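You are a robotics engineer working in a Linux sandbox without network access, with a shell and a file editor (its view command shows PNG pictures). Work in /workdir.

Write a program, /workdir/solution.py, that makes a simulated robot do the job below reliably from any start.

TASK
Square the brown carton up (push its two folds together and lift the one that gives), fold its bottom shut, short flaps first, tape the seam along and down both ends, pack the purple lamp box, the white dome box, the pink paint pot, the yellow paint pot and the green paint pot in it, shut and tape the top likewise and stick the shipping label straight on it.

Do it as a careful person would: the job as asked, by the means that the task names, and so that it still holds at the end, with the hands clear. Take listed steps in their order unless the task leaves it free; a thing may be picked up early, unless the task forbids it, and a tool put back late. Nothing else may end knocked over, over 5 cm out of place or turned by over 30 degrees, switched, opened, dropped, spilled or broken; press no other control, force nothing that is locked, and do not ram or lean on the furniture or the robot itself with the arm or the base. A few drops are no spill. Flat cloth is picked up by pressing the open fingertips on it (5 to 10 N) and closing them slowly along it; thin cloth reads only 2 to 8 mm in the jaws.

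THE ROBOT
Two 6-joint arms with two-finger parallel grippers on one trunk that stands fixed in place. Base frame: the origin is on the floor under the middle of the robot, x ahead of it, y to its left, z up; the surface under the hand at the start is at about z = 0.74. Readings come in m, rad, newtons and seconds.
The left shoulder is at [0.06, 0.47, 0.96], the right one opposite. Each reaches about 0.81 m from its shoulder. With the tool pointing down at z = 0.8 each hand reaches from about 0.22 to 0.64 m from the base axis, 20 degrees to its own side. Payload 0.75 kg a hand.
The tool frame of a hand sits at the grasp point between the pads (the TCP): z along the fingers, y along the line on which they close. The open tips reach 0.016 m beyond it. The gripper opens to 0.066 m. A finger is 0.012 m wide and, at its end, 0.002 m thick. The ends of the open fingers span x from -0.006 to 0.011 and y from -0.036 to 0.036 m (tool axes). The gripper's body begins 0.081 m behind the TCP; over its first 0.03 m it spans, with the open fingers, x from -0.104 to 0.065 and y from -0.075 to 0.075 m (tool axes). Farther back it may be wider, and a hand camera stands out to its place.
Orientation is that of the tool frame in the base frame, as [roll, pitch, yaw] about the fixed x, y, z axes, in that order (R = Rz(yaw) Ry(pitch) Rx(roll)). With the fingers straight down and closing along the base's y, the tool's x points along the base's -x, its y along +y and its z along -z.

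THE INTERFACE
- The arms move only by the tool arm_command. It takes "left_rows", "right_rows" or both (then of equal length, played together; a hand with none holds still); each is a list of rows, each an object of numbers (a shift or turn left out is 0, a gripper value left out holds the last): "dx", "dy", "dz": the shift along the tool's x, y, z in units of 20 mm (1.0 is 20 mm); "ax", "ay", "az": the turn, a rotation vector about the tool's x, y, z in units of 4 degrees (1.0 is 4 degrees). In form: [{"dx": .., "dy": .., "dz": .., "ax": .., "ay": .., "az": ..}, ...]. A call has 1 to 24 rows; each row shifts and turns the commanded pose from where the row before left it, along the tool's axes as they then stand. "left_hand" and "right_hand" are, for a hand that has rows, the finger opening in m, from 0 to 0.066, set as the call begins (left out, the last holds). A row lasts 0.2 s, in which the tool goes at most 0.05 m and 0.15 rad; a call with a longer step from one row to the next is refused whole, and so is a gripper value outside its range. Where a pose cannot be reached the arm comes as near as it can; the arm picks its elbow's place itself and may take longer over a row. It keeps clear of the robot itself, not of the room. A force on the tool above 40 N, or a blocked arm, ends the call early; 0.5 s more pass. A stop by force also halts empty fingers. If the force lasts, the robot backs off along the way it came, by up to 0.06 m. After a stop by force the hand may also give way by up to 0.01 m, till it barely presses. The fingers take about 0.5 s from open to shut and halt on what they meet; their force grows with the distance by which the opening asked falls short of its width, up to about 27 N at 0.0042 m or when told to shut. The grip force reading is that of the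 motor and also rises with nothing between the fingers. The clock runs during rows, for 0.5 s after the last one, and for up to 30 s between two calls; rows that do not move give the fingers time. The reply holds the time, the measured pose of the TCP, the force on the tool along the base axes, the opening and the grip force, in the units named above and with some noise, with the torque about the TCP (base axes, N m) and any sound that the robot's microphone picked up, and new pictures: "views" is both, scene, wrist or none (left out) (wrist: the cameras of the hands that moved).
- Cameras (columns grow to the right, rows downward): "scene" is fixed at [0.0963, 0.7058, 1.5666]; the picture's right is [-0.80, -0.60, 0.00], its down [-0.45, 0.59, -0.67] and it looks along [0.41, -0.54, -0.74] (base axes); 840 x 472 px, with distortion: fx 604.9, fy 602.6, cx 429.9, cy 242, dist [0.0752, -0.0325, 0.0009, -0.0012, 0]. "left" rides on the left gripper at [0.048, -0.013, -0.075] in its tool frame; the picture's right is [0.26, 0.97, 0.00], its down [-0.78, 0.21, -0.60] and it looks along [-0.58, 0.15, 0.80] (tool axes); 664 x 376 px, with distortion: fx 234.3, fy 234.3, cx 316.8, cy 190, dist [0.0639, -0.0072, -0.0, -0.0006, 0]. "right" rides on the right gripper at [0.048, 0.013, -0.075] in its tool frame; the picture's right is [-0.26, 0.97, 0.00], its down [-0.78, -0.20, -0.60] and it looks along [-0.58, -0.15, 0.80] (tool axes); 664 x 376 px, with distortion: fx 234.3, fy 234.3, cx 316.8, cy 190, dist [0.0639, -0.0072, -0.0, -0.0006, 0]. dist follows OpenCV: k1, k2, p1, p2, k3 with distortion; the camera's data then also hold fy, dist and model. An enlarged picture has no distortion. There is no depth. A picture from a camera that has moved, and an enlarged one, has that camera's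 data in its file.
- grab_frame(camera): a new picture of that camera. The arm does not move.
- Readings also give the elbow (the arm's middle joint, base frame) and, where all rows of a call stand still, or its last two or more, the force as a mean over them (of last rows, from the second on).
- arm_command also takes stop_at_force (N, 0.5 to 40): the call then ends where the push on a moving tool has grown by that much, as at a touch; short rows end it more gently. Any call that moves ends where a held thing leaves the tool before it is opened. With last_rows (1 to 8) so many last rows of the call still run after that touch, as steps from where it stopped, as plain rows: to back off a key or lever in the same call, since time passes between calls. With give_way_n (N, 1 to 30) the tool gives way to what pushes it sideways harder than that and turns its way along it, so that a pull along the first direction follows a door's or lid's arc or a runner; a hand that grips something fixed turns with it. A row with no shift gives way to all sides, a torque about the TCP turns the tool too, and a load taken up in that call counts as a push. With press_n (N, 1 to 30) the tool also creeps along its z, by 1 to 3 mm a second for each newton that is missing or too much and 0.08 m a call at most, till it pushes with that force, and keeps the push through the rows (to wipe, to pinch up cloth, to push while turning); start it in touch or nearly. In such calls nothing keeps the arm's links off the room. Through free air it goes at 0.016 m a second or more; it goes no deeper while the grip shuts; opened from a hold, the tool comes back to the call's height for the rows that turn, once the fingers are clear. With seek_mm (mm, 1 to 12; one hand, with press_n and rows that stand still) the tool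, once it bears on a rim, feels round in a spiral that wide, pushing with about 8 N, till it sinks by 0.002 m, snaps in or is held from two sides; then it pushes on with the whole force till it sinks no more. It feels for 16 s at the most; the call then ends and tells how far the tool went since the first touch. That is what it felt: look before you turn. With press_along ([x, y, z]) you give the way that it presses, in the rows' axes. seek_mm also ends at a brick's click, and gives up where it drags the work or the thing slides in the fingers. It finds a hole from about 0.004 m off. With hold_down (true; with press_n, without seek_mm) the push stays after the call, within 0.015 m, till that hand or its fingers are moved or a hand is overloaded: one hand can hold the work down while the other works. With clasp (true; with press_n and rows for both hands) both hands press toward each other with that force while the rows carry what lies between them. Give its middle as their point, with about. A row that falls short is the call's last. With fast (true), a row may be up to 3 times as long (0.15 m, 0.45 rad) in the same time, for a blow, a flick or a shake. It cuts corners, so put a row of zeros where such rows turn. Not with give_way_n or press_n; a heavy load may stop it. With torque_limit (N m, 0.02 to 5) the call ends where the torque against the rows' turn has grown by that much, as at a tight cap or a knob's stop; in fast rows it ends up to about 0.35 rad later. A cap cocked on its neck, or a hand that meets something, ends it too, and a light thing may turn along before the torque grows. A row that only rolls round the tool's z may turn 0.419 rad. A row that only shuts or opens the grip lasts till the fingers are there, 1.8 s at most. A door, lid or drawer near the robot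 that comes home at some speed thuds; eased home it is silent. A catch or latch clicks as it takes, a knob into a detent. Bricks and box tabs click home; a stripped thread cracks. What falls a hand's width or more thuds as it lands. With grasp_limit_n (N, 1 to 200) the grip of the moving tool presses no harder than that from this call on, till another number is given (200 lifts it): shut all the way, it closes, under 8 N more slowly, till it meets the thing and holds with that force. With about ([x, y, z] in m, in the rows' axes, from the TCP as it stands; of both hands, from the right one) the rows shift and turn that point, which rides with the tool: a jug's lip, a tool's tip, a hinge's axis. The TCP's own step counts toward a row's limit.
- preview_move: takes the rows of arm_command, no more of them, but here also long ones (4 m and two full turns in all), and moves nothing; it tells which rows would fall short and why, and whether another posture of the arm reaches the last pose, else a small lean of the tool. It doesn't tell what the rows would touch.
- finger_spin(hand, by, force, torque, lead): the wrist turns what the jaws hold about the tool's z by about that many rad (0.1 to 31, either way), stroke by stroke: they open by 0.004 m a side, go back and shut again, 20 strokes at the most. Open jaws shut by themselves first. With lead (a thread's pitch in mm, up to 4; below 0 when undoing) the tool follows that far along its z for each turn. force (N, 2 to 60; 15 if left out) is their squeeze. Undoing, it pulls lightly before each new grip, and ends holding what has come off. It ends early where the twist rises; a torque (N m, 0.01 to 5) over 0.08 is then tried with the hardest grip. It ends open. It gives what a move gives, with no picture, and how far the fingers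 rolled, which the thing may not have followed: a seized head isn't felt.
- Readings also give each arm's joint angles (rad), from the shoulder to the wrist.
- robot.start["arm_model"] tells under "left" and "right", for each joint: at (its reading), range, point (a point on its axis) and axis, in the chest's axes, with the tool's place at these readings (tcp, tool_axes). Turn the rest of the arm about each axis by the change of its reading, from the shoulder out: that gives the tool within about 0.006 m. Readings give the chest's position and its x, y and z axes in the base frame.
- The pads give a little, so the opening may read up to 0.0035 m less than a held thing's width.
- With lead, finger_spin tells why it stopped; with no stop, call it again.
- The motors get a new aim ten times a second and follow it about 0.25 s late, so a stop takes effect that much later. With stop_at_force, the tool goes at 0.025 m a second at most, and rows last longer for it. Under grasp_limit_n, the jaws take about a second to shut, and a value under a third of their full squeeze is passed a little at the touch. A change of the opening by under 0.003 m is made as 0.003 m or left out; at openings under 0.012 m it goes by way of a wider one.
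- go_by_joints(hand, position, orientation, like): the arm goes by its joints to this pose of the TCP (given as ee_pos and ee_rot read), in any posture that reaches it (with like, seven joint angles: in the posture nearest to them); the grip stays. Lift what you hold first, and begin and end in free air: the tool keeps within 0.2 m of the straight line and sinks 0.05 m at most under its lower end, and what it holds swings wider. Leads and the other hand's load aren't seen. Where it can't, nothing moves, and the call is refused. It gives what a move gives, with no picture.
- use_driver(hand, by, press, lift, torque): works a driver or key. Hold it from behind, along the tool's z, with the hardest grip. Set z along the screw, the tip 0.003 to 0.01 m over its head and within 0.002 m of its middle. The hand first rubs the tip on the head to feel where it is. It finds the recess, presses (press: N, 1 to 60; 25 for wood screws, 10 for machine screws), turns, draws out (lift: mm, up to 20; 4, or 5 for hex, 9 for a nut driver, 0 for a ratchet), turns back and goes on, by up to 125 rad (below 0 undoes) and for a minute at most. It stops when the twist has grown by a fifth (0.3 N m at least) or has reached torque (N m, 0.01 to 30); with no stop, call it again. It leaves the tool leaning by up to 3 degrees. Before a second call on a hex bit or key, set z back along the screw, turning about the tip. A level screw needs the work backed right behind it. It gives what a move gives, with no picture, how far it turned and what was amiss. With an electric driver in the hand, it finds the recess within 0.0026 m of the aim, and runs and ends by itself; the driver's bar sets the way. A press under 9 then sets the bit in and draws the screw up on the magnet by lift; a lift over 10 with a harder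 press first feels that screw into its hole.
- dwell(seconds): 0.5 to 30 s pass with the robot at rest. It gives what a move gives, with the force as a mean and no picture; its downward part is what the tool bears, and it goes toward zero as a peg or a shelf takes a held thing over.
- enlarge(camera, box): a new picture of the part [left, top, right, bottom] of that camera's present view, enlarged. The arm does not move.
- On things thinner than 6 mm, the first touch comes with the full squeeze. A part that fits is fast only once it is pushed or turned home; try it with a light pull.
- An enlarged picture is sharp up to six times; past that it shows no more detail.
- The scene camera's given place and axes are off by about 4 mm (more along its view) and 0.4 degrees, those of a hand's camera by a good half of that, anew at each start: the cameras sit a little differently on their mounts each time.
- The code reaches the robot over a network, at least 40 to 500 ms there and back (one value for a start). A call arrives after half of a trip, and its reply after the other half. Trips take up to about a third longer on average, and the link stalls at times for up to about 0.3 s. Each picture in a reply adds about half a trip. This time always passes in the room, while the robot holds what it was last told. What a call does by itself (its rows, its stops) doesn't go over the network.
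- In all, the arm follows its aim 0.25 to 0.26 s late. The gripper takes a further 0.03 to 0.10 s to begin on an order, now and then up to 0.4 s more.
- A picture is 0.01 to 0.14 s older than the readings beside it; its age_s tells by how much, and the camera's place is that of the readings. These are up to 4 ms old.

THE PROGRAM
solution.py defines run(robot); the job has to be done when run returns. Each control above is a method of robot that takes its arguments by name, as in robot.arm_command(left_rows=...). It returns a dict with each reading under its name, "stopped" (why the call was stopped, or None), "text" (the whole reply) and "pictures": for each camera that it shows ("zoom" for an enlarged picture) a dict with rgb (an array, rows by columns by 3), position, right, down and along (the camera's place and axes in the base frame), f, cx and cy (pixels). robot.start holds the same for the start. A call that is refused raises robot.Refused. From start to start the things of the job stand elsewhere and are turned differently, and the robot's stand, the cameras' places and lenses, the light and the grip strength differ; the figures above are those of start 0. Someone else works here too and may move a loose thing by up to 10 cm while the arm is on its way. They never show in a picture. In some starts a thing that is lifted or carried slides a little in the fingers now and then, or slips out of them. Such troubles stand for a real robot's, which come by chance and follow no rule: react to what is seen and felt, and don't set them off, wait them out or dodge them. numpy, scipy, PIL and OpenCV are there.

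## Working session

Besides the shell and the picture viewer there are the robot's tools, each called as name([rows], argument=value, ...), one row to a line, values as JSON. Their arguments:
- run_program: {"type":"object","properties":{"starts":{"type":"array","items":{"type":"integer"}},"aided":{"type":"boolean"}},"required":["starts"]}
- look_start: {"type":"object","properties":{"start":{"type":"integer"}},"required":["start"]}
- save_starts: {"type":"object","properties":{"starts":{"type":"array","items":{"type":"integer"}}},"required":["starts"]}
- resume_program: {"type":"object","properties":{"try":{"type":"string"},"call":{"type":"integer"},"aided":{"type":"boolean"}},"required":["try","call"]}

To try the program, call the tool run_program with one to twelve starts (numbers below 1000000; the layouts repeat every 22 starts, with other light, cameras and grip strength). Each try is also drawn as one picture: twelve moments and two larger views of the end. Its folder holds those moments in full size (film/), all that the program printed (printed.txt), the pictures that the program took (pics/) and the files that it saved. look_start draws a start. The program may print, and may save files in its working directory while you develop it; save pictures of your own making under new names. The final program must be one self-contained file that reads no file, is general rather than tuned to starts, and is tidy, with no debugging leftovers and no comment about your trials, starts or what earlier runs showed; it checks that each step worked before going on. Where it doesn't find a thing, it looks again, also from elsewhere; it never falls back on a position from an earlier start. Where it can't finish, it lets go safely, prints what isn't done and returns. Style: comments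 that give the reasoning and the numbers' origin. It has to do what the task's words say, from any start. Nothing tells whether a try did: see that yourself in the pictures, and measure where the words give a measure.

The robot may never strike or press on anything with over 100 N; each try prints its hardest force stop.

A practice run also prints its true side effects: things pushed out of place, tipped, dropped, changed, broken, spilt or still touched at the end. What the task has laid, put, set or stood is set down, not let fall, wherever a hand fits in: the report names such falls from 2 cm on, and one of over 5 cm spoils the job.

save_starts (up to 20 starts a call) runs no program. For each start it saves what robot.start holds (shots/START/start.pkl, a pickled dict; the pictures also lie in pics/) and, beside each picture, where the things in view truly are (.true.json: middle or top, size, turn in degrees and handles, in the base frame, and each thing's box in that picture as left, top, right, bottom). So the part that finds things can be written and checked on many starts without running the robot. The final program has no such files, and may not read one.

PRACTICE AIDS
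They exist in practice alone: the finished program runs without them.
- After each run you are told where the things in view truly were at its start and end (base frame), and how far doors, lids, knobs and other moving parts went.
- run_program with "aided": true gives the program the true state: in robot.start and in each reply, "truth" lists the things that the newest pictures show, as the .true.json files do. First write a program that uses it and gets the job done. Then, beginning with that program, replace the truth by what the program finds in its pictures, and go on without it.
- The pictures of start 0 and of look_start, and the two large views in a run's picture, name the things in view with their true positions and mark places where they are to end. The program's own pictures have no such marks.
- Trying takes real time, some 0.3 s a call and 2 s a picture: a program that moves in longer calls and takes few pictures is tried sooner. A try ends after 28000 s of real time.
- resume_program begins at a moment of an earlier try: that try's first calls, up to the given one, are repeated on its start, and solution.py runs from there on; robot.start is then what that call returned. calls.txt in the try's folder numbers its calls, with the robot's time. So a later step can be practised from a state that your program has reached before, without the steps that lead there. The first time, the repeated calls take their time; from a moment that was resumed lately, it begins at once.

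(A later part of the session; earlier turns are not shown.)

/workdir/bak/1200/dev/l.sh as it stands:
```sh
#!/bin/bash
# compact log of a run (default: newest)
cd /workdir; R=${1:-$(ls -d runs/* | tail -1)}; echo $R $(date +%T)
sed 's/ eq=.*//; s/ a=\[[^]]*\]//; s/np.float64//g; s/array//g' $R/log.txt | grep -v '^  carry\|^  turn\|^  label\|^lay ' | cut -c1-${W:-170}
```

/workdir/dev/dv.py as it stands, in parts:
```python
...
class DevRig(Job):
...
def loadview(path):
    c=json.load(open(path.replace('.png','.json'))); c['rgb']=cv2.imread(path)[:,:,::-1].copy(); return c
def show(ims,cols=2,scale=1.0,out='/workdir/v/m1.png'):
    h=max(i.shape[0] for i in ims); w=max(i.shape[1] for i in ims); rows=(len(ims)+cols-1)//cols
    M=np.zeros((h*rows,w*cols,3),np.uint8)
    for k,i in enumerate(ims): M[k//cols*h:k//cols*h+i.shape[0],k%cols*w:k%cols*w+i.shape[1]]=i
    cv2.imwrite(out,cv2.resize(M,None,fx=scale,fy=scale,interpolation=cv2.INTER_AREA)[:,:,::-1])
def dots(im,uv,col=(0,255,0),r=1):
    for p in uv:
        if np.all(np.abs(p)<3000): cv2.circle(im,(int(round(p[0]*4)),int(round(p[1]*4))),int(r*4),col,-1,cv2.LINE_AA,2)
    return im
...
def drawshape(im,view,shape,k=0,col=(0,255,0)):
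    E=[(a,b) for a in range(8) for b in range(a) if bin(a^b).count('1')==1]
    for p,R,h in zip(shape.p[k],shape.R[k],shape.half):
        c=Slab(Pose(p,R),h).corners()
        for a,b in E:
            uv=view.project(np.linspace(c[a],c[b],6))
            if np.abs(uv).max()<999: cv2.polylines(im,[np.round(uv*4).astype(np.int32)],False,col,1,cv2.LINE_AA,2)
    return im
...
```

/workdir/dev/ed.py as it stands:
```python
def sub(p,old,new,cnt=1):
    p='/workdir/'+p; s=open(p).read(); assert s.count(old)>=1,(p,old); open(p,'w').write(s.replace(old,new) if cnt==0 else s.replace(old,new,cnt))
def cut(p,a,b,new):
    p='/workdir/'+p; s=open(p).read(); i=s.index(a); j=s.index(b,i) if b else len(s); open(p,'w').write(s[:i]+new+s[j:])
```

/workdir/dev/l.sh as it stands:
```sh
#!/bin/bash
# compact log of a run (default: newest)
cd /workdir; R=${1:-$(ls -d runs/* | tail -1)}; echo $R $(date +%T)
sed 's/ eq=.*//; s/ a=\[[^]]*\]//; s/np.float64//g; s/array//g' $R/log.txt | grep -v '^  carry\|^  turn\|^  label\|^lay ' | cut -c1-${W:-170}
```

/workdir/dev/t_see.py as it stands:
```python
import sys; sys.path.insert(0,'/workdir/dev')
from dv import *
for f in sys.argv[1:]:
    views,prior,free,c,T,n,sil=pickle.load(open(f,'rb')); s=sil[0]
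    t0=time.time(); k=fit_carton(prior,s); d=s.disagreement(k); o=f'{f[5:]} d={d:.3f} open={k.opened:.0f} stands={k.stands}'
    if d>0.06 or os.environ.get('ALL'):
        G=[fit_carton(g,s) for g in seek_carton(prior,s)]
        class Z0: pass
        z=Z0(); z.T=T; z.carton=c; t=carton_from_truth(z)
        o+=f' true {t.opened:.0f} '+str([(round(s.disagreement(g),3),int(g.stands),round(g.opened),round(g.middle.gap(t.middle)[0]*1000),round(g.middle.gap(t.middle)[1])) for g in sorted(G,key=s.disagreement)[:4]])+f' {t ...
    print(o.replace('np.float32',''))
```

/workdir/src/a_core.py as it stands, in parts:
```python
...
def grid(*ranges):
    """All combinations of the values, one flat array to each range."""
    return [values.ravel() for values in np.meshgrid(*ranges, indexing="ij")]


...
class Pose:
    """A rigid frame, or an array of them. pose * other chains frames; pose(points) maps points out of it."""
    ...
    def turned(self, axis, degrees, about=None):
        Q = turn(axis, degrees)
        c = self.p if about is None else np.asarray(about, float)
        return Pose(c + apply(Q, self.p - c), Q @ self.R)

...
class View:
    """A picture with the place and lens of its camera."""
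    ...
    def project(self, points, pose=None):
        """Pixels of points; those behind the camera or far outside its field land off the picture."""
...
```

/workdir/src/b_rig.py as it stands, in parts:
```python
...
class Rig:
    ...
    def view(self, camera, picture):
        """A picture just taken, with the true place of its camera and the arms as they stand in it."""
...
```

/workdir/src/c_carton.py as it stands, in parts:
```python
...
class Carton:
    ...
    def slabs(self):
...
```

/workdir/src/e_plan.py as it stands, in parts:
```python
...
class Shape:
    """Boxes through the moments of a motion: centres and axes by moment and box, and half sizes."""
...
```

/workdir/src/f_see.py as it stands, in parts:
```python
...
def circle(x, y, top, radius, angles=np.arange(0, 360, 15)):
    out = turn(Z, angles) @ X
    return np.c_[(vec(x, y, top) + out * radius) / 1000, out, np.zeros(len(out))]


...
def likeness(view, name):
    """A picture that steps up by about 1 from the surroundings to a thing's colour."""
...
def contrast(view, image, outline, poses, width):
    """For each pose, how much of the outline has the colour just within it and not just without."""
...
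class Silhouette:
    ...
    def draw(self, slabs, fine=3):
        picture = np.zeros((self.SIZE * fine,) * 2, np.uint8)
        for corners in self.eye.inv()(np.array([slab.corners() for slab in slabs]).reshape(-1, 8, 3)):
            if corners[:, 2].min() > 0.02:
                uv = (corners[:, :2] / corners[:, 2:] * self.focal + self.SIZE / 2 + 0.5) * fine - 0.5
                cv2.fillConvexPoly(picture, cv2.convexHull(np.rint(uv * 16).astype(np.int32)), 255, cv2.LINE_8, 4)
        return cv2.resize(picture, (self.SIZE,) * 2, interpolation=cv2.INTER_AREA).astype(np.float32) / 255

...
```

```bash
cd /workdir; cat dev/see.py; cat > dev/see2.py <<'E'
import sys; sys.path.insert(0,'/workdir/dev')
from dv import *
ims=[]
for f in sys.argv[1:]:
    views,prior,free,c,T,n,sil=pickle.load(open(f,'rb')); s=sil[0]; v=views[0]
    im=v.rgb.copy(); drawshape(im,v,Shape.of(c.slabs())); 
    im=cv2.resize(im,None,fx=400/im.shape[0],fy=400/im.shape[0],interpolation=cv2.INTER_AREA)
    d=s.draw(c.slabs()); m=(np.dstack([s.card,d,1-s.known])*255).astype(np.uint8)
    ims.append(np.concatenate([im,cv2.resize(m,(400,400))],1))
show(ims,1)
E
python3 dev/see2.py runs/076_start0/see089.pkl runs/076_start0/see119.pkl runs/076_start14/see304.pkl
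```

```text
import sys; sys.path.insert(0,'/workdir/dev')
from dv import *
ims=[]
for f in sys.argv[1:]:
    views,c0,free,c,T,n,sil=pickle.load(open(f,'rb'))
    for v,x in zip(views,sil):
        im=drawshape(v.rgb.copy(),v,Shape.of(c.slabs())); k=256/im.shape[0]; ims.append(np.hstack([cv2.resize(im,None,fx=k,fy=k,interpolation=cv2.INTER_AREA)[:256,:460],(np.dstack([x.card,x.draw(c.slabs()),x.known*0.6])*255).astype(np.uint8)]))
show(ims,2,1)
```

View /workdir/v/m1.png

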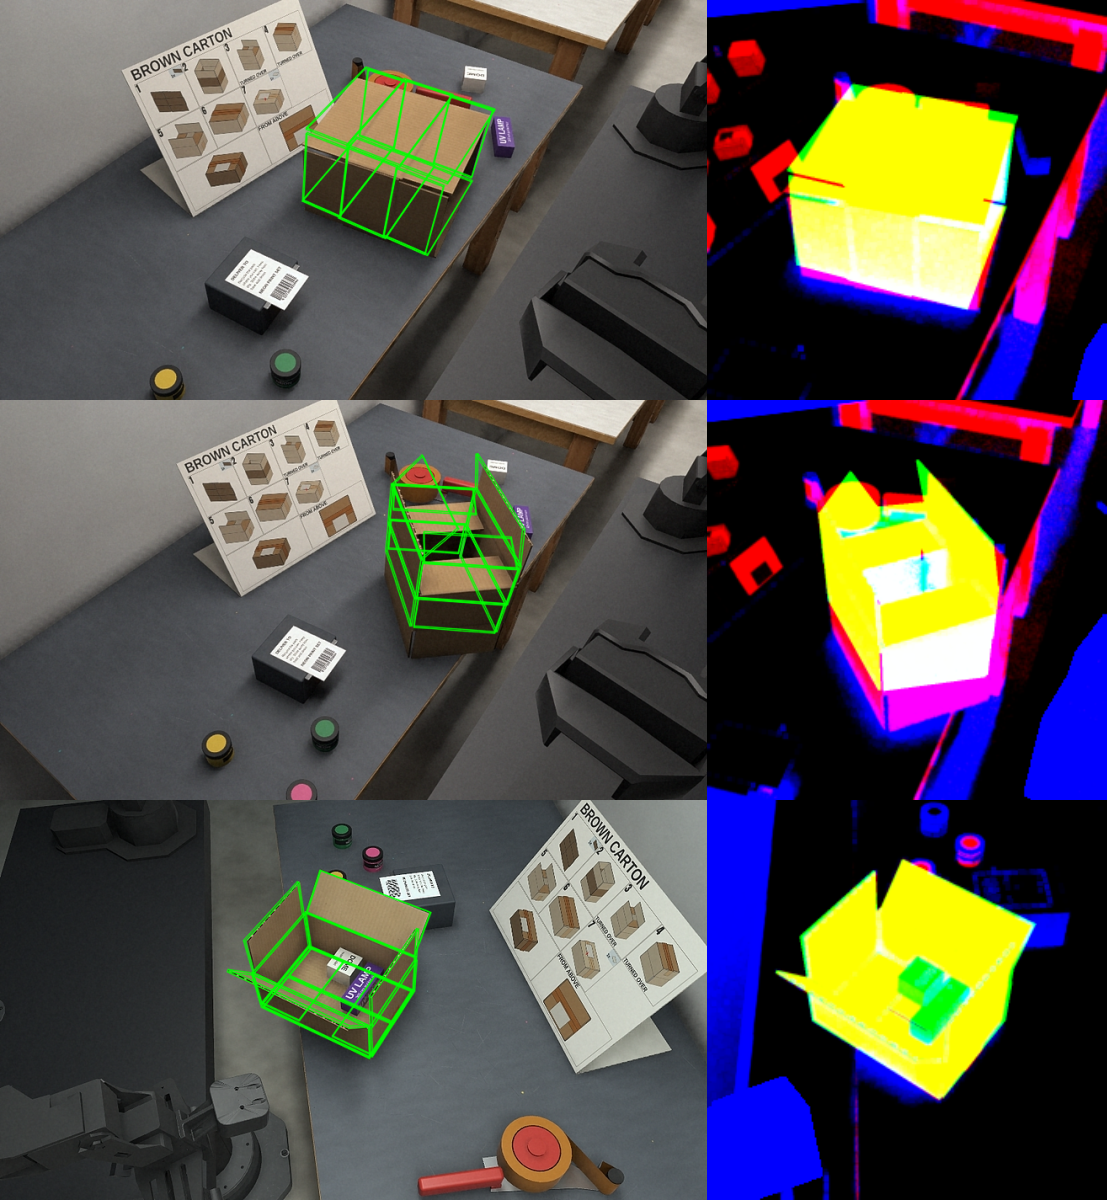

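```bash
cd /workdir; ls runs/*/see*.pkl | sed 's/\/see.*//' | uniq -c; du -sh runs; ls runs/076_start0/pics | head -20; df -h /workdir | tail -1; cat dev/sim.py dev/t_all.py
```

```text
      4 runs/069_start11
      7 runs/070_start0
     13 runs/070_start11
     12 runs/070_start14
     10 runs/070_start2
     12 runs/076_start0
     25 runs/076_start11
     26 runs/076_start14
      3 runs/076_start2
1.8G	runs
000_left.json
000_left.png
000_right.json
000_right.png
000_scene.json
000_scene.png
005_scene.json
005_scene.png
006_zoom.json
006_zoom.png
007_zoom.json
007_zoom.png
008_zoom.json
008_zoom.png
009_left.json
009_left.png
011_left.json
011_left.png
012_left.json
012_left.png
/dev/vda        252G  3.3G   78G   5% /
# the job with no robot: arms go where they are told, things are where they are believed
import sys,os; sys.path.insert(0,'/workdir/dev'); os.makedirs('/tmp/dry',exist_ok=True); os.chdir('/tmp/dry')
import dv
from dv import *
LAY=pickle.load(open('/workdir/st/layouts.pkl','rb'))
class Sim(DevRig):
    def __init__(s,k):
        L=LAY[k]; s.T={}; s.n=0; s.rows=0; s.trail=[]; s.halt=True; s.arms={h:Arm(h) for h in HANDS}; s.left,s.right=s.arms['left'],s.arms['right']
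        s.scene=View({**L['eye'],'rgb':np.zeros((472,840,3),np.uint8)}); s.scene_fix=Pose(); s.blank(); s.reply={'clock':0}
        s.rests={h:s.resting(h) for h in HANDS}
        for h,a in s.arms.items(): a.q=s.rests[h]; a.sent=a.aim; a.width=OPEN
        s.call('x'); s.things={n:Pose(*p) for n,p in L['things'].items()}; s.carton=flat_carton(*L['flat']); s.bound_table()
    def call(s,name,**a):
        for h in HANDS:
            s.reply[h+'_joint angles']=np.insert(s.arms[h].q,2,0); s.reply[h+'_width']=s.arms[h].width; s.reply[h+'_force']=0
        s.rows+=len(a.get('left_rows',a.get('right_rows',[]))); s.n+=1; s.reply.update(stopped=None,text=''); s.heard+='rip snap'; return s.reply
    def note(s,*a): pass
    def save(s,*a): pass
    def see_carton(s,*a,**k): pass
    def held(s,*a): pass
    def holds(s,*a): pass
    def pinches(s,*a): pass
    def see_gun(s,*a,**k): s.right.load=placed(s.gun_held,GUN)
    def feel_table(s,*a): return dict.fromkeys(HANDS,0.0)
    def look_round(s): [s.park(h) for h in HANDS]
    def bear(s,*a,**k): return (Squaring.bear(s,*a,**k),0.41-0.01*(a[0][-1][0]==21))[1]
    def play(s,tracks,*a,**k):
        for h,t in tracks.items(): s.trail+=[(getattr(s,'k',0),h,q,s.arms[h].width,s.arms[h].load) for q in t[::2]]
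        return Rig.play(s,tracks,*a,**k)
    def at(s,hand): return forward(hand,getattr(s,'rest_on',{}).get(hand,s.joints(hand)))
    def see_thing(s,*a,**k): return Pose()
    def look(s,*a,**k): pass
dv.snap=dv.roll=dv.find_thing=lambda *a,**k:None
Arm.pressing=lambda s,q,*a:q
def plot(g,extra=(),txt=''):
    im=np.full((300,520,3),255,np.uint8); P=lambda p:(int((0.7-p[1])*370),int((0.9-p[0])*370))
    for x in np.arange(0.2,0.81,0.1): cv2.line(im,P((x,-0.7)),P((x,0.7)),(225,225,225),1)
    for y in np.arange(-0.6,0.61,0.1): cv2.line(im,P((0.1,y)),P((0.9,y)),(225,225,225) if abs(y)>.01 else (150,150,150),1)
    cv2.line(im,P((g.edge,-0.7)),P((g.edge,0.7)),(255,150,150),1)
    def draw(slabs,col):
        for b in slabs: cv2.polylines(im,[cv2.convexHull(np.array([P(c) for c in b.corners()]))],True,col,1)
    for slabs,col in extra: draw(slabs,col)
    C={'pink':(255,100,160),'yellow':(220,190,0),'green':(0,150,0),'lamp':(130,0,200),'dome':(0,150,200),'gun':(255,0,0)}
    for n,p in g.things.items(): draw(placed(p,PARTS[n]),C.get(n,(0,0,0)))
    draw(g.carton.slabs(),(170,120,60)); cv2.putText(im,txt,(5,20),0,0.55,(0,0,0),1); cv2.rectangle(im,(0,0),(519,299),(0,0,0)); return im
from sim import *
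import faulthandler; faulthandler.dump_traceback_later(int(os.environ.get("TO",500)),exit=True)
import traceback
os.makedirs(f'/tmp/dry/{os.getpid()}',exist_ok=True); os.chdir(f'/tmp/dry/{os.getpid()}')
ks=[int(a) for a in sys.argv[1:]] or range(20)
for k in ks:
    open('log.txt','w'); g=Sim(k); t0=time.time(); msg='ok'
    try: work(g)
    except (RuntimeError,Trouble) as e: msg=f'step {g.k} '+[l for l in open('log.txt') if l.startswith('TROUBLE')][-1].strip()
    L=open('log.txt').read(); open(f'/tmp/dry/log{k}.txt','w').write(L); L=L.splitlines()
    pickle.dump((g.trail,g.edge),open(f'/tmp/dry/trail{k}.pkl','wb'))
    print(k,msg,g.n,'calls',round(g.rows*0.2),'s',f'{time.time()-t0:.0f}s',[l.split()[1] for l in L if l.startswith('clear')],
      'stand',[l.split()[1][0]+l.split()[2][:4] for l in L if l.startswith('stand')],'lay',[l.split()[2][0]+l.split()[3][:4] for l in L if l.startswith('lay down')],
      'flap',[round(float(l.split()[3])) for l in L if l.startswith('flap')],'hold',[round(float(l.split()[1])) for l in L if l.startswith('hold')],flush=True)
```

```bash
cd /workdir; cat src/d_calib.py
```

```text
# --------------------------------------------------------- self-calibration
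# The joints read up to 7 degrees off, which puts a fingertip 25 mm from where it is believed. The
# errors are constant through a run, so they can be found from a few pictures of a known shape:
# the flat carton's outline.

def flat_outline():
    """Points round the flat carton's upper face, and the outward direction at each, in its frame."""
    points, outward = [], []
    slabs = {slab.name: slab for slab in Carton(Pose()).slabs()}
    for (wall, end), slab in slabs.items():
        if wall not in ("back", "left"):
            continue
        hx, hy, hz = slab.half
        fold = 1 if wall == "back" else -1            # which end of this wall is a fold of the outline
        edges = [((fold * hx, -hy, 0.004 - hz), (fold * hx, -hy, hz - 0.004), fold * X)] if end == 0 else [
            ((fold * end * hx, -hy, 0.004 - hz), (fold * end * hx, -hy, hz - 0.004), fold * end * X),
            ((0.004 - hx, -hy, hz), (hx - 0.004, -hy, hz), Z)]
        for a, b, out in edges:
            count = int(np.linalg.norm(np.subtract(a, b)) / 0.006)
            points += list(slab.pose(np.linspace(a, b, count)))
            outward += [slab.pose.R @ out] * count
    return np.array(points), np.array(outward)


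def find_flat_carton(view):
    """Slide a rectangle of the flat carton's size over a plan of the card-coloured pixels."""
    cell, x_range, y_range = 0.005, (0.1, 0.8), (-0.5, 0.5)
    plan, _ = view.plan(card_mask(view.rgb).astype(np.float32), TABLE + 0.012, x_range, y_range, cell)
    offsets = np.arange(-54, 55) * cell
    u, v = np.meshgrid(offsets, offsets, indexing="ij")
    best = (-1, 0, 0, 0)
    for yaw in np.radians(np.arange(-60, 61, 3)):
        along, across = np.abs(v * np.cos(yaw) - u * np.sin(yaw)), np.abs(u * np.cos(yaw) + v * np.sin(yaw))
        inner = (along < 0.205) & (across < 0.135)
        rim = (along < 0.225) & (across < 0.155) & ~inner
        score = cv2.filter2D(plan, -1, ((inner - 1.5 * rim) / inner.sum()).astype(np.float32), borderType=cv2.BORDER_CONSTANT)
        i, j = np.unravel_index(score.argmax(), score.shape)
        best = max(best, (score[i, j], x_range[0] + i * cell, y_range[0] + j * cell, yaw))
    return np.array(best[1:]) if best[0] > 0.55 else None


def edge_normals(view, points, outward, along):
    uv = view.project(points)
    t = view.project(points + along * 1e-3) - uv
    n = np.c_[t[:, 1], -t[:, 0]] / np.maximum(np.linalg.norm(t, axis=1), 1e-9)[:, None]
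    return uv, n * np.sign(((view.project(points + outward * 1e-3) - uv) * n).sum(1))[:, None]


def match_outline(view, points, outward, reach):
    """Look across the outline, up to `reach` pixels, for where the lit card ends."""
    if not hasattr(view, "red"):
        view.red = gaussian_filter(view.rgb[..., 0].astype(np.float32), 0.6)
        view.brown = gaussian_filter(brownness(view.rgb), 0.7)
    uv, n = edge_normals(view, points, outward, np.cross(outward, Z))
    s = np.arange(-reach - 4, reach + 4.01, 0.25 if reach < 10 else 0.5)
    k = int(round(1 / (s[1] - s[0])))
    line = uv[:, None] + s[None, :, None] * n[:, None]
    red, brown = view.sample(view.red, line), view.sample(view.brown, line)
    middle = slice(4 * k, -4 * k)
    drop = np.nan_to_num((red[:, 3 * k:-5 * k] - red[:, 5 * k:-3 * k]) / (red[:, 2 * k:-6 * k] + 10))
    beyond_red, beyond = red[:, 8 * k:], brown[:, 8 * k:]
    # Card inside and no card outside; and not black outside either, which would be a finger.
    drop[~((brown[:, 2 * k:-6 * k] > 0.6) & (beyond < 0.45) & (beyond_red > 0.24 * red[:, 2 * k:-6 * k]))] = 0
    best = drop.argmax(1)
    good = drop.max(1) > 0.12
    return good, uv + s[middle][best][:, None] * n, n


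def viewing(hand, p, target, roll=0):
    """The tool's pose at p with the target in a clear part of the hand camera's picture."""
    sight = unit(target - p)
    # The fingers leave the picture clear about 20 degrees off their own direction.
    return Pose(p, turn(sight, -SENSE[hand] * roll) @ axes_zx(sight, (SHOULDER[hand] - p) * [1, 1, 0] - Z * 0.2) @ turn(Y, 20))


def calibration_postures(arm, middle):
    """Postures that show the carton to the hand's camera, with the wrist bent and rolled differently."""
    side, found = -SENSE[arm.hand], []
    for x, y, z, roll in ((0.30, 0.20, 1.08, 0), (0.50, 0.22, 1.02, 40), (0.48, 0.30, 0.93, -10),
                          (0.40, 0.14, 1.00, -50), (0.30, 0.16, 0.94, 20), (0.30, 0.32, 1.00, 70)):
        found += postures(arm.hand, viewing(arm.hand, vec(x, side * y + 0.5 * middle[1], z), middle, roll))[:1]
    return [q for q in found if arm.slack(q) > 0.1 and q[4] > 0.15]


class Calibration:
    """The errors of joints, shoulders and cameras, and the flat carton's place, as fitted to some views."""

    # How far each unknown is expected to be off: cameras from the job's description, arms as measured.
    ARM = np.r_[np.radians([2, 0.7, 0.7, 4, 2, 4]), 0.004, 0.004, 0.002, [0.002] * 3, [0.004] * 3]
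    SPREAD = np.r_[ARM, ARM, 0.004, 0.004, 0.007, [0.007] * 3, 0.05, 0.05, 0.3]

    def __init__(self, rig, views, place):
        self.rig, self.views, self.place = rig, views, place
        self.points, self.outward = flat_outline()
        self.x = np.zeros(len(self.SPREAD))
        self.sightings = []           # for each thing, its views with the direction in which each shows it

    def use(self, x):
        """Put these errors into force. Returns the carton."""
        x = x * self.SPREAD
        for hand, part in zip(HANDS, (x[:15], x[15:30])):
            arm = self.rig.arms[hand]
            arm.offset, arm.mount = part[:6], Pose(part[9:12], from_rotvec(part[12:]))
            SHOULDER[hand] = READ_SHOULDER[hand] + part[6:9]
        self.rig.scene_fix = Pose(x[30:33], from_rotvec(x[33:36]))
        for view in self.views:
            self.rig.place(view)
        return flat_carton(*(self.place + x[36:]))

    def tie(self, top, views_and_points):
        """Note where several views see one point at the height `top`: they must come to agree on it."""
        if len(views_and_points) > 1:
            self.sightings.append((top, [(view, view.pose.inv()(point)) for view, point in views_and_points]))

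    def disagreement(self):
        """How far, in pixels, the sightings of each thing lie from their mean."""
        found = [[]]
        for top, seen in self.sightings:
            eyes, rays = np.array([(view.pose.p, view.pose.R @ ray) for view, ray in seen]).swapaxes(0, 1)
            spots = (eyes + rays * ((top - eyes[:, 2]) / rays[:, 2])[:, None])[:, :2]
            sharp = np.array([view.focal[0] for view, _ in seen]) * -rays[:, 2] / (rays * rays).sum(1)
            found.append(((spots - np.average(spots, 0, sharp ** 2)) * sharp[:, None]).ravel())
        return np.concatenate(found)

    def fit(self, reaches):
        """Match the outline within each reach (pixels) in turn. Returns the share of it that fits in each view."""
        for reach in reaches:
            carton = self.use(self.x)
            matches = [match_outline(view, carton.pose(self.points), self.outward @ carton.pose.R.T,
                                     min(reach, 14) + 2 if view.camera == "scene" else reach) for view in self.views]

            def misses(x):
                world = self.use(x).pose(self.points)
                return [((view.project(world[good]) - found[good]) * n[good]).sum(1)
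                        for view, (good, found, n) in zip(self.views, matches)]

            def errors(x):
                # Neighbouring points of the outline err alike, so each counts for a third only.
                return np.r_[np.concatenate(misses(x)) / 3, self.disagreement() / 0.7]

            for _ in range(2):
                weight = 1 / np.sqrt(1 + (errors(self.x) / max(reach / 15, 0.25)) ** 2) / max(1, reach / 8)
                ties = len(self.disagreement())
                weight[len(weight) - ties:] = 1 / np.sqrt(1 + (self.disagreement() / 2) ** 2)
                self.x = least_squares(lambda x: np.r_[errors(x) * weight, x], self.x, method="lm", max_nfev=130).x
        return np.array([np.sum(np.abs(miss) < 1.2) / len(self.points) for miss in misses(self.x)])
```

```bash
cd /workdir; python3 - <<'E'
import sys; sys.path.insert(0,'/workdir/dev')
from ed import *
sub('dev/t_see.py',"        v,s,c,r=refit(f); res.append(r)","        try: v,s,c,r=refit(f); res.append(r)\n        except ValueError: print(f,'no truth'); continue")
E
(TRUE=1 python3 -W ignore dev/t_see.py runs/070_start{2,14,11}/see*.pkl > /tmp/a.txt 2>&1 &  python3 -W ignore dev/t_see.py runs/076_start11/see*.pkl > /tmp/b.txt 2>&1; wait); cat /tmp/a.txt /tmp/b.txt; W=200 dev/l.sh runs/076_start11 | sed -n '/=== 4/,/=== 5/p' | grep -v 'DROOP\|^   [lr] p=' | head -70
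```

```text
runs/070_start2/see125.pkl no truth
runs/070_start11/see026.pkl no truth
33 median [0.0169 1.269  0.2008 0.0306 0.     0.3956] max [0.0347 2.9834 0.9576 1.0728 3.     4.7104]
runs/076_start11/see026.pkl no truth
076_start11/see172.pkl d=0.025 e=3.3 yaw=0.0 open=0.1 flap=34 t=1
076_start11/see176.pkl d=0.024 e=2.7 yaw=-0.1 open=0.4 flap=34 t=1
24 median [0.0232 2.6705 0.2987 0.2377 0.     0.5951] max [ 0.0371  3.3638  1.1015  1.5    34.      0.7313]
=== 4 tape n 116 clock 377.2
   SAW n=122 d=0.032 moved=3 mid=[ 0.391 -0.02   0.876] open=90.1 f-1=51 b-1=55 | err=[ 0.7  3.8 -0.2] [ 0.   0.1 -1. ] true open=90 53 53
   ROUND pink 124 moved [6. 0. 0.] true [ 5. -2.  0.]
SAVED tape_-1_0 after call 124
hold 0.4412295168563663 (0.065, 0, 0) [-0.342  -0.     -0.9397] [ 1.0148  0.3923  1.4462 -0.0754  0.9607  0.2142]
   SAW n=126 d=0.029 moved=0 mid=[ 0.391 -0.02   0.876] open=90.2 f-1=52 b-1=56 | err=[ 0.5  3.6 -0.2] [-0.1  0.  -1. ] true open=90 54 53
pressed left [-1.3 -0.2 -1.1]
[hold] n=128 t=407.7
   CARTON  n=128: c=[0.324, -0.081, 0.877] yaw=-46.0 tilt=90 Bb=90 Fb=90 Lb=93 Rb=93 Bt=1 Lt=-0 Bw=91 Lw=89
gun -9 1.6205210545704856 [ 0.2461  0.6287  1.6324 -0.0285  0.7959 -2.8869]
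   SAW gun 131 [ 0.3 -0.8  0. ] err (([0.4, 0.1, 0. ]), (0.1))
see gun 0.59 0.0 -0.003 0.005
see gun 0.61 9.0 0.0 0.003
SAVED pre after call 145
  [  -0.136   -0.022 -157.       5.       0.   ] n=146 roller=[-136.8   -0.1  -23.7] pitch=-157 t6=-0.22 F=[ -9.  -5. -10.] gunc=[ 3. -0. -7.] w=0.0217 C=[0.325, -0.08, 0.877] -46.0
  [  -0.136   -0.02  -157.       7.       0.   ] n=147 roller=[-136.2   -0.6  -22.3] pitch=-157 t6=-0.34 F=[-9. -4. -9.] gunc=[ 3. -1. -7.] w=0.0217 C=[0.325, -0.08, 0.877] -46.0
  [  -0.136   -0.018 -157.       9.       0.   ] n=148 roller=[-135.2    0.6  -18.8] pitch=-157 t6=-0.36 F=[-11.  -4.  -8.] gunc=[ 3. -1. -6.] w=0.0217 C=[0.324, -0.08, 0.877] -46.0
  [  -0.136   -0.016 -157.      11.       0.   ] n=149 roller=[-134.7    1.1  -17. ] pitch=-157 t6=-0.35 F=[-12.  -2.  -9.] gunc=[ 4. -1. -7.] w=0.0217 C=[0.324, -0.08, 0.877] -46.0
  [  -0.158   -0.026 -157.       0.       0.   ] n=150 roller=[-157.9    0.5  -26.9] pitch=-157 t6=0.03 F=[ 4.  5. -2.] gunc=[ 3. -1. -7.] w=0.0217 C=[0.324, -0.08, 0.877] -46.0
TROUBLE 150 the tape does not take tape:147 lay_strip:123 start_strip:95
[trouble] n=150 t=454.5
   CARTON  n=150: c=[0.324, -0.08, 0.877] yaw=-46.0 tilt=90 Bb=90 Fb=90 Lb=93 Rb=93 Lt=-0 Bw=91 Lw=89
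see gun 0.64 -3.5 0.0 0.001
   SAW n=172 d=0.032 moved=5 mid=[ 0.39  -0.015  0.876] open=88.9 f-1=56 b-1=87 | err=[ 0.1  4.2 -0. ] [-0.2  0.1 -1.1] true open=89 80 54
   ROUND pink 174 moved [8. 1. 0.] true [ 5. -2.  0.]
SAVED tape_-1_1 after call 174
hold 0.4412295168563663 (0.065, 0, 0) [-0.342   0.     -0.9397] [ 1.0177  0.3801  1.4655 -0.0863  0.9556  0.2449]
   SAW n=176 d=0.030 moved=0 mid=[ 0.39  -0.015  0.876] open=89.3 f-1=53 b-1=88 | err=[ 0.4  3.8 -0.2] [-0.1  0.  -1.1] true open=89 54 54
pressed left [-1.2 -0.5 -1. ]
[hold] n=178 t=514.1
   CARTON  n=178: c=[0.324, -0.078, 0.877] yaw=-45.0 tilt=90 Bb=90 Fb=90 Lb=93 Rb=93 Bt=1 Lt=-0 Bw=91 Lw=88
gun -6 0.6959115359695046 [ 0.2502  0.6233  1.6431 -0.0407  0.7934 -2.775 ]
   SAW gun 181 [ 2.6 -1.8  0. ] err (([0.1, 0.1, 0. ]), (0.0))
see gun 0.62 0.0 -0.001 -0.001
see gun 0.55 3.5 0.0 0.0
SAVED pre after call 192
   call 193 None ['heard: rip']
  [  -0.136   -0.022 -157.       5.       0.   ] n=193 roller=[-135.1   -0.3  -23.4] pitch=-157 t6=-0.13 F=[-8. -5. -9.] gunc=[ 1. -1. -4.] w=0.0217 C=[0.324, -0.078, 0.877] -45.0
   call 194 None ['heard: rip']
  [  -0.135    0.008 -145.       5.       0.   ] n=194 roller=[-127.3    1.8   12.3] pitch=-147 t6=0.01 F=[-5. -5. -7.] gunc=[ 1.  0. -3.] w=0.0217 C=[0.324, -0.078, 0.877] -45.0
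  [  -0.107    0.019 -108.       0.       0.   ] n=196 roller=[-107.2    1.1   15.9] pitch=-108 t6=-0.04 F=[-3. -6. -5.] gunc=[ 0. -0. -4.] w=0.0217 C=[0.324, -0.078, 0.877] -45.0
   call 197 None ['heard: rip']
  [ -0.101   0.012 -98.      0.     -7.   ] n=197 roller=[-103.5   -1.2   14.2] pitch=-97 t6=0.05 F=[-3. -4.  2.] gunc=[ 1. -1. -4.] w=0.0217 C=[0.324, -0.078, 0.877] -45.0
   call 198 None ['heard: rip, rip, rip']
  [ -0.03    0.014 -90.      0.     -7.   ] n=198 roller=[-34.3  -2.5  12.3] pitch=-89 t6=0.14 F=[-2.  4.  1.] gunc=[-0. -1. -4.] w=0.0217 C=[0.325, -0.078, 0.877] -45.0
   call 199 None ['heard: rip']
hold 0.8857104782356202 (0.02, -0.064, 0) [-0.1658  0.4974 -0.8515] [0.6567 0.6657 1.0585 0.558  1.3524 1.8348]
pressed left [-2.9 -0.8 -0.5]
[hold2] n=202 t=586.2
   CARTON  n=202: c=[0.324, -0.078, 0.876] yaw=-45.0 tilt=90 Bb=90 Fb=90 Lb=93 Rb=93 Bt=1 Bw=92 Lw=88
SAVED hop after call 202
   call 203 None ['heard: rip, rip']
   call 204 None ['heard: rip, rip']
  [  0.112   0.014 -64.      0.     -7.   ] n=204 roller=[111.8   1.8   9. ] pitch=-64 t6=-0.20 F=[-5.  5. -0.] gunc=[-1. -2. -5.] w=0.0217 C=[0.324, -0.078, 0.876] -45.0
  [  0.144  -0.01  -28.      0.      0.   ] n=206 roller=[144.7   4.  -12.9] pitch=-28 t6=-0.12 F=[-8.  5. -5.] gunc=[-1. -4. -4.] w=0.0217 C=[0.324, -0.078, 0.876] -45.0
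   call 207 None ['heard: rip']
  [  0.136  -0.01  -27.     -6.      0.   ] n=207 roller=[134.4   3.9  -9.4] pitch=-26 t6=0.36 F=[14. -6. -5.] gunc=[ 1. -2. -4.] w=0.0217 C=[0.324, -0.078, 0.876] -45.0
   call 208 None ['heard: rip']
  [  0.134  -0.044 -27.     -6.      0.   ] n=208 roller=[132.8   3.9 -43.4] pitch=-26 t6=0.31 F=[ 6. -1. -2.] gunc=[ 0. -1. -4.] w=0.022 C=[0.324, -0.078, 0.876] -45.0
  [  0.134  -0.044 -36.     -3.5     0.   ] n=209 roller=[131.9   4.  -47. ] pitch=-35 t6=0.20 F=[11. -6. -7.] gunc=[ 0. -1. -4.] w=0.022 C=[0.324, -0.078, 0.876] -45.0
  [  0.134  -0.044 -44.     -3.5     0.   ] n=210 roller=[131.3   3.3 -47. ] pitch=-43 t6=0.27 F=[11. -6. -6.] gunc=[-1. -1. -4.] w=0.022 C=[0.324, -0.078, 0.876] -45.0
   call 211 None ['heard: snap']
  [  0.135  -0.044 -52.     -3.5     0.   ] n=211 roller=[132.9   3.2 -45.7] pitch=-51 t6=0.21 F=[ 9. -6. -5.] gunc=[-0. -0. -5.] w=0.022 C=[0.324, -0.078, 0.876] -45.0
  [  0.169  -0.035 -52.      0.      0.   ] n=212 roller=[169.8   3.7 -39.4] pitch=-52 t6=-0.05 F=[-6.  5. -4.] gunc=[-1. -1. -4.] w=0.022 C=[0.324, -0.078, 0.876] -45.0
see gun 0.56 1.5 0.0 -0.005
   SAW n=226 d=0.028 moved=1 mid=[ 0.389 -0.014  0.876] open=88.9 f-1=83 b-1=85 | err=[ 0.6  3.8 -0. ] [-0.1  0.1 -0.5] true open=89 80 90
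=== 5 lay_down n 226 clock 651.8
```

```bash
cd /workdir; for s in 11 14; do W=200 dev/l.sh runs/076_start$s | grep 'DROOP\|see gun\|^gun'; done; cat dev/t_gun2.py; ls runs/076_start11/pics | grep right.png | tr '\n' ' '
```

```text
gun -9 1.6205210545704856 [ 0.2461  0.6287  1.6324 -0.0285  0.7959 -2.8869]
see gun 0.59 0.0 -0.003 0.005
   DROOP seen n=137/137 t=424.4 0.1 yaw 17.5 c=[-4.  4. -0.] h=[-94. -25.  -0.] tilt=0 w=0.0227 ff=32.7 model=[0. 0. 0.]
see gun 0.61 9.0 0.0 0.003
   DROOP seen n=143/143 t=441.2 2.4 yaw 10.5 c=[0. 1. 1.] h=[-94. -17.   5.] tilt=90 w=0.0217 ff=33.0 model=[ 0.  9. -0.]
see gun 0.64 -3.5 0.0 0.001
   DROOP seen n=162/162 t=480.2 3.2 yaw 11.1 c=[-0. -1. -3.] h=[-94. -19.   3.] tilt=5 w=0.0217 ff=32.9 model=[ 0.   5.5 -0. ]
gun -6 0.6959115359695046 [ 0.2502  0.6233  1.6431 -0.0407  0.7934 -2.775 ]
see gun 0.62 0.0 -0.001 -0.001
   DROOP seen n=184/184 t=527.1 0.4 yaw 13.7 c=[-2.  1. -1.] h=[-95. -22.  -1.] tilt=0 w=0.022 ff=33.1 model=[0. 0. 0.]
see gun 0.55 3.5 0.0 0.0
   DROOP seen n=190/190 t=543.3 1.9 yaw 10.4 c=[0. 1. 0.] h=[-93. -16.   3.] tilt=90 w=0.0217 ff=32.3 model=[ 0.   3.5 -0. ]
see gun 0.56 1.5 0.0 -0.005
   DROOP seen n=219/219 t=634.5 8.2 yaw 10.8 c=[-1. -2. -7.] h=[-93. -19.   6.] tilt=5 w=0.0217 ff=33.0 model=[ 0.  5. -0.]
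gun -12 2.7477445976421997 [ 0.126   0.8227  1.254  -0.0181  0.979  -2.959 ]
see gun 0.18 0.0 -0.003 0.005
   DROOP seen n=160/160 t=419.6 0.1 yaw 19.0 c=[-4.  5.  1.] h=[-94. -25.   1.] tilt=0 w=0.0236 ff=26.4 model=[0. 0. 0.]
see gun 0.59 2.5 0.0 -0.003
   DROOP seen n=167/167 t=435.9 5.9 yaw 10.4 c=[-3. -0. -4.] h=[-97. -17.   5.] tilt=92 w=0.0216 ff=26.2 model=[-0.   2.5 -0. ]
see gun 0.5 6.0 0.0 -0.004
   DROOP seen n=200/200 t=523.0 20.9 yaw 11.6 c=[ -3.   2. -14.] h=[-90. -16.  20.] tilt=19 w=0.0216 ff=26.4 model=[ 0.   8.5 -0. ]
import sys; sys.path.insert(0,'/workdir/dev')
from dv import *
class R0: start={'truth':[]}
g=DevRig(R0,'/workdir/runs/070_start11/c128.pkl')
PIV=vec(-0.036,-0.017,-0.025)
start, middle = (-0.158, -0.026, -157, 0, 0), (-0.03, 0.012, -90, 0, 0)
stops = [start, (-0.136, -0.007, -157, 0, 0), (-0.124, 0.02, -130, 0, 0), (-0.105, 0.012, -105, 0, 0), middle,(0.03, 0.012, -78, 0, 0), (0.11, 0.012, -60, 0, 0), (0.13, 0.005, -45, 0, 0),(0.136, -0.01, -27, 0, 0), (0.136, -0.044, -27, 0, 0), (0.15, -0.044, -60, 0, 0)]
for end in (-1,1):
  for edge in (0.25,0.33):
    g.edge=edge; g.carton=g.station(end); g.carton=g.carton.folded({(w,end):90 for w in WALLS})
    for a in (-12,-8,-4,0,4,8):
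        g.gun_held=tip_at(vec(-0.035,-0.017,-0.007),turn(Y,a)@DOWN@turn(Z,180)).inv()
        try:
            q=min(postures("right", g.gun_on_deck(np.array(start[0]), *start[1:3]) * g.gun_held.inv()), key=lambda q: abs(q[3]))
            tr=g.gun_track(stops,q)[0]
            gap=g.gaps('right',g.room+g.carton.slabs(),0.022,load=[])(tr)
            print(end,edge,a,'strain',strain(g.right,tr).max().round(2),'gap',gap.min().round(3),'min',tr.min(0).round(2),'max',tr.max(0).round(2))
        except Exception as e: print(end,edge,a,e)
000_right.png 022_right.png 024_right.png 025_right.png 027_right.png 028_right.png 030_right.png 031_right.png 033_right.png 164_right.png 170_right.png 177_right.png 197_right.png 218_right.png 221_right.png 227_right.png 259_right.png 336_right.png 342_right.png 
```

```bash
cd /workdir; cat dev/mont.py; ls runs/076_start14/pics | grep right.png | tr '\n' ' '; python3 - <<'E'
import sys; sys.path.insert(0,'/workdir/dev')
from dv import *
ims=[cv2.imread(f'runs/076_start11/pics/{n}_right.png')[:,:,::-1] for n in ('170','177','197','259')]
show(ims,2,0.9)
E
```

```text
import sys
from PIL import Image
def mont(files, out, cols=2, scale=1.0):
    ims=[Image.open(f).convert('RGB') for f in files]
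    w=int(max(i.width for i in ims)*scale); h=int(max(i.height for i in ims)*scale)
    rows=(len(ims)+cols-1)//cols
    M=Image.new('RGB',(w*cols,h*rows))
    for k,i in enumerate(ims):
        M.paste(i.resize((int(i.width*scale),int(i.height*scale)),Image.LANCZOS),((k%cols)*w,(k//cols)*h))
    M.save(out)
if __name__=='__main__':
    mont(sys.argv[4:],sys.argv[1],int(sys.argv[2]),float(sys.argv[3]))
000_right.png 022_right.png 024_right.png 025_right.png 027_right.png 028_right.png 030_right.png 031_right.png 033_right.png 042_right.png 049_right.png 061_right.png 067_right.png 188_right.png 193_right.png 201_right.png 237_right.png 310_right.png 314_right.png 324_right.png 331_right.png 336_right.png 346_right.png 
```

View /workdir/v/m1.png

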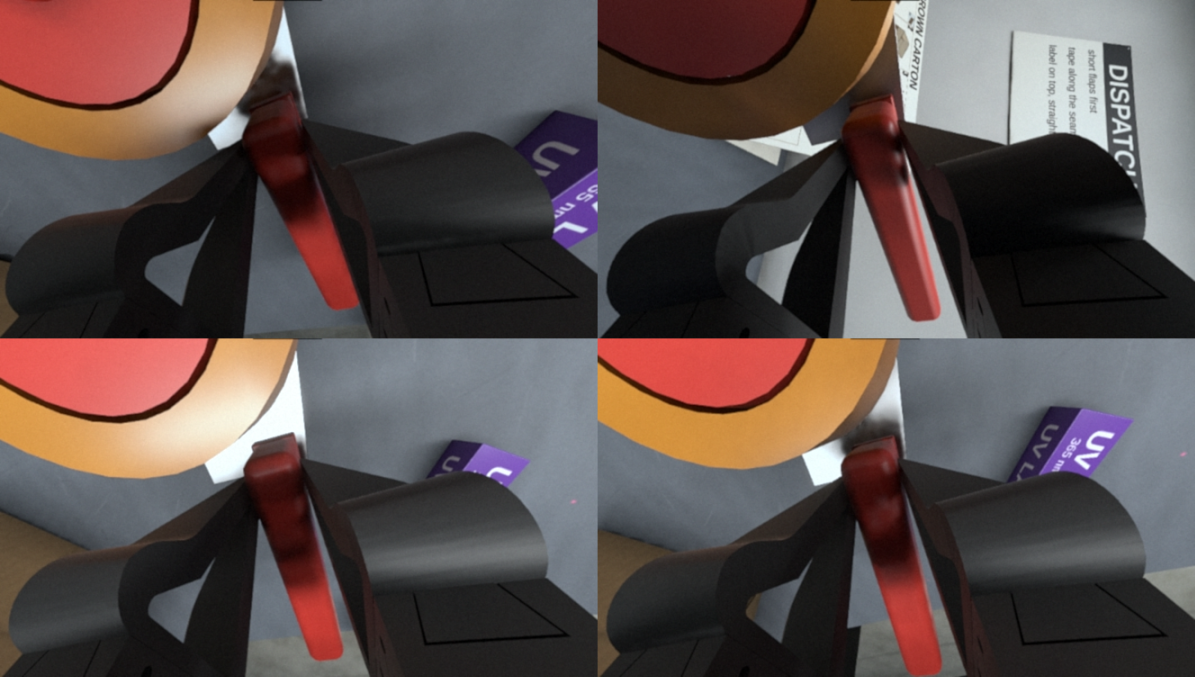

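```bash
cd /workdir; cat > dev/t_gun.py <<'E'
import sys; sys.path.insert(0,'/workdir/dev')
from dv import *
class R0: start={}
def fit(g,view,tool,held,show=None):
    image=likeness(view,'gun')
    end=np.array([(-0.151,y,0.016,-1,0,0,0) for y in np.linspace(-0.024,-0.011,12)])
    sides=np.array([(x,y,0.014,0,k,0,0) for x in np.linspace(-0.145,-0.1,6) for y,k in ((-0.0285,-1),(-0.006,1))])
    rim=circle(35, 9.3, 26, 35.5, np.arange(110, 251, 5))
    droop,slide,aside=grid(np.arange(-10,25,0.5),np.arange(-12,13)*0.001,np.arange(-4,5)*0.001)
    poses=held*Pose(np.c_[slide,aside,0*aside]).turned(Y,droop,GUN_PINCH-0.006*Z)
    parts=[contrast(view,image,o,tool*poses,w) for o,w in ((end,0.004),(sides,0.002),(rim,0.0012))]
    f=parts[0]+0.5*parts[1]+parts[2]; b=f.argmax()
    im=view.rgb.copy(); dots(im,view.project((tool*poses[b])(np.r_[end,sides,rim][:,:3])))
    return (round(droop[b],1),round(slide[b]*1000),round(aside[b]*1000),[round(float(p[b]),2) for p in parts]),im
ims=[]
for d,pics in (('076_start11',(170,177,197,221,227,259)),('076_start14',(193,201,237))):
    g=DevRig(R0,sorted(glob.glob(f'runs/{d}/c1*.pkl'))[0])
    for n in pics:
        v=View(loadview(f'runs/{d}/pics/{n}_right.png'))
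        v.pose=Pose((0.048,0.013,-0.075),Rotation.from_matrix(np.c_[[-0.26,0.97,0],[-0.78,-0.20,-0.60],[-0.58,-0.15,0.80]]).as_matrix())
        if n==pics[0]:
            v0=pickle.load(open(sorted(glob.glob(f'runs/{d}/see*.pkl'))[0],'rb'))
            s=View(loadview(f'runs/{d}/pics/000_right.png')); t=json.load(open(f'runs/{d}/pics/000_right.json'))
        r,im=fit(g,Object:=None or v,Pose(),GUN_GRIP.inv()) if v.__setattr__('pose',v.pose*g.right.mount) is None else 0
        print(d,n,r); ims.append(im)
show(ims,3,0.6)
E
python3 dev/t_gun.py; cat runs/076_start11/pics/177_right.json; grep -n "right" runs/076_start11/calls.txt | grep grab | head -20
```

```text
076_start11 170 (np.float64(-2.5), 0, 4, [0.13, 0.0, 0.62])
076_start11 177 (np.float64(2.5), 1, -1, [0.91, 0.9, 0.55])
076_start11 197 (np.float64(2.5), 1, -2, [0.91, 0.91, 0.59])
076_start11 221 (np.float64(-1.0), 1, -4, [0.91, 0.9, 0.21])
076_start11 227 (np.float64(1.0), 2, -2, [0.91, 0.9, 0.52])
076_start11 259 (np.float64(6.0), 0, -1, [0.22, 0.91, 0.44])
076_start14 193 (np.float64(-6.5), -1, 4, [0.07, 0.0, 0.61])
076_start14 201 (np.float64(5.5), -3, -1, [0.91, 0.89, 0.65])
076_start14 237 (np.float64(21.5), -8, -1, [0.0, 0.38, 0.71])
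{"position": [0.5101, -0.2882, 0.931], "right": [-0.0531, 0.1129, 0.9922], "down": [0.2293, -0.9657, 0.1221], "along": [0.9719, 0.2339, 0.0254], "f": 234.3, "cx": 316.8, "cy": 190.0, "fy": 234.3, "dist": [0.0639, -0.0072, -0.0, -0.0006, 0], "model": "radial", "age_s": 0.037}
```

View /workdir/v/m1.png

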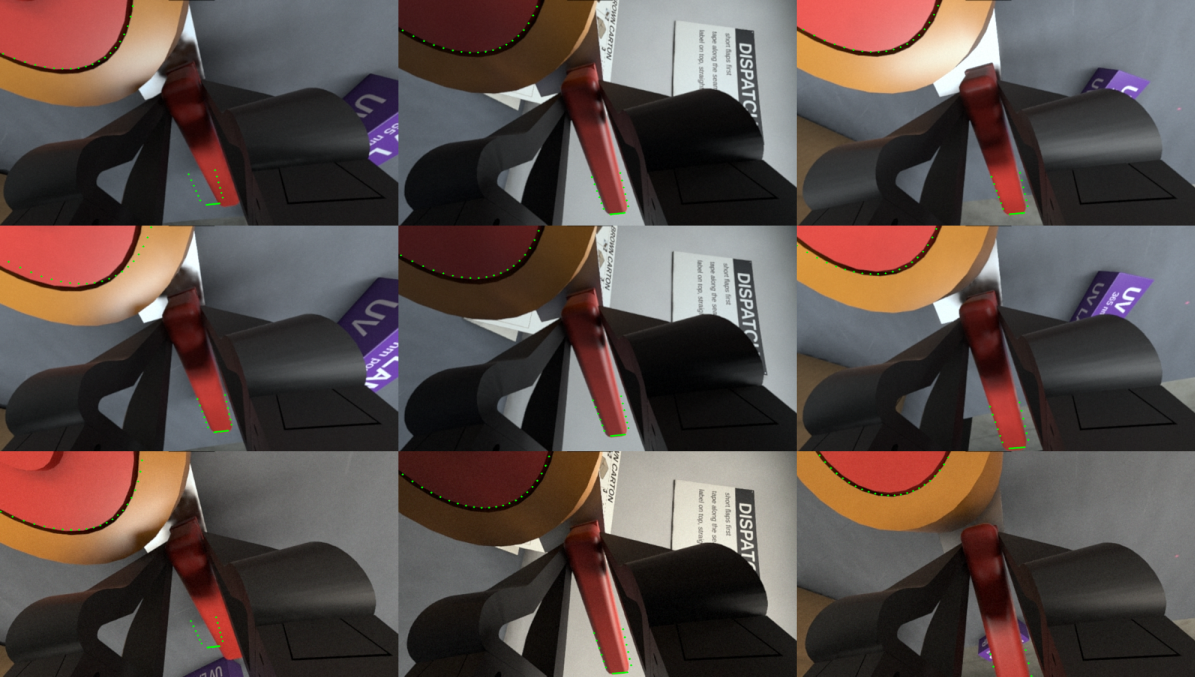

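```bash
cd /workdir; grep -o 'ff=[0-9.]*' -H runs/*/log.txt | sed 's/.*_start//; s/\/log.txt:ff=/ /' | awk '{if($2>m[$1])m[$1]=$2} END{for(k in m)print k,m[k]}'; W=200 dev/l.sh runs/076_start14 | sed -n '/=== 4/,/=== 5/p' | grep 'roller=' | sed 's/ F=.*gunc/ gunc/; s/ w=.*//' ; ls runs/076_start14; head -5 runs/076_start14/calls.txt | cut -c1-300
```

```text
11 33.7
14 26.4
  [  -0.136   -0.022 -157.       5.       0.   ] n=171 roller=[-132.     0.1  -22.1] pitch=-157 t6=-0.16 gunc=[-5.  1.  5.]
  [  -0.136   -0.02  -157.       7.       0.   ] n=172 roller=[-132.5    0.8  -19.8] pitch=-157 t6=-0.18 gunc=[-4.  1.  5.]
  [  -0.132    0.008 -145.       5.       0.   ] n=173 roller=[-120.6    0.7   15.5] pitch=-147 t6=0.14 gunc=[-4.  0.  4.]
  [  -0.104    0.019 -108.       0.       0.   ] n=175 roller=[-100.9    0.9   18.8] pitch=-109 t6=0.20 gunc=[-5. -1.  3.]
  [ -0.098   0.012 -98.      0.     -7.   ] n=176 roller=[-101.7    0.7   10.7] pitch=-97 t6=0.32 gunc=[-5. -0.  3.]
  [ -0.03    0.011 -90.      0.     -7.   ] n=177 roller=[-32.5   1.7   9. ] pitch=-89 t6=0.01 gunc=[-5. -0.  3.]
  [  0.112   0.011 -64.      0.     -7.   ] n=183 roller=[112.8   0.8   7.5] pitch=-65 t6=-0.26 gunc=[-4. -2.  2.]
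  [  0.144  -0.01  -28.      0.      0.   ] n=185 roller=[144.2   3.7 -12.6] pitch=-28 t6=-0.08 gunc=[-3. -1.  2.]
  [  0.136  -0.01  -27.     -6.      0.   ] n=186 roller=[128.2   2.8  -7.7] pitch=-26 t6=0.27 gunc=[-1.  2.  1.]
  [  0.13   -0.044 -27.     -6.      0.   ] n=187 roller=[124.7   2.9 -40.4] pitch=-26 t6=0.08 gunc=[0. 3. 2.]
  [  0.13   -0.044 -36.     -3.5     0.   ] n=188 roller=[121.3   2.1 -44.1] pitch=-34 t6=-0.09 gunc=[-1.  3.  1.]
  [  0.13   -0.044 -44.     -3.5     0.   ] n=189 roller=[121.1   2.7 -43.8] pitch=-43 t6=-0.02 gunc=[-0.  3.  2.]
  [  0.131  -0.044 -52.     -3.5     0.   ] n=190 roller=[123.1   2.1 -43.9] pitch=-50 t6=0.10 gunc=[-0.  4.  2.]
  [  0.165  -0.035 -52.      0.      0.   ] n=191 roller=[167.1   3.8 -35.8] pitch=-52 t6=-0.19 gunc=[1. 4. 1.]
c110.pkl
c123.pkl
c136.pkl
c149.pkl
c170.pkl
c181.pkl
c210.pkl
c240.pkl
c252.pkl
c265.pkl
c28.pkl
c285.pkl
c44.pkl
c77.pkl
c84.pkl
calls.txt
film
film.png
log.txt
pics
printed.txt
rec.pkl
see026.pkl
see042.pkl
see080.pkl
see084.pkl
see087.pkl
see107.pkl
see108.pkl
see112.pkl
see121.pkl
see126.pkl
see134.pkl
see140.pkl
see147.pkl
see151.pkl
see207.pkl
see208.pkl
see216.pkl
see238.pkl
see242.pkl
see250.pkl
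see256.pkl
see263.pkl
see283.pkl
see304.pkl
see305.pkl
see306.pkl
solution.py
1 1.2 s go_by_joints
2 2.1 s go_by_joints
3 5.3 s arm_command
4 5.5 s grab_frame
5 6.4 s enlarge
```

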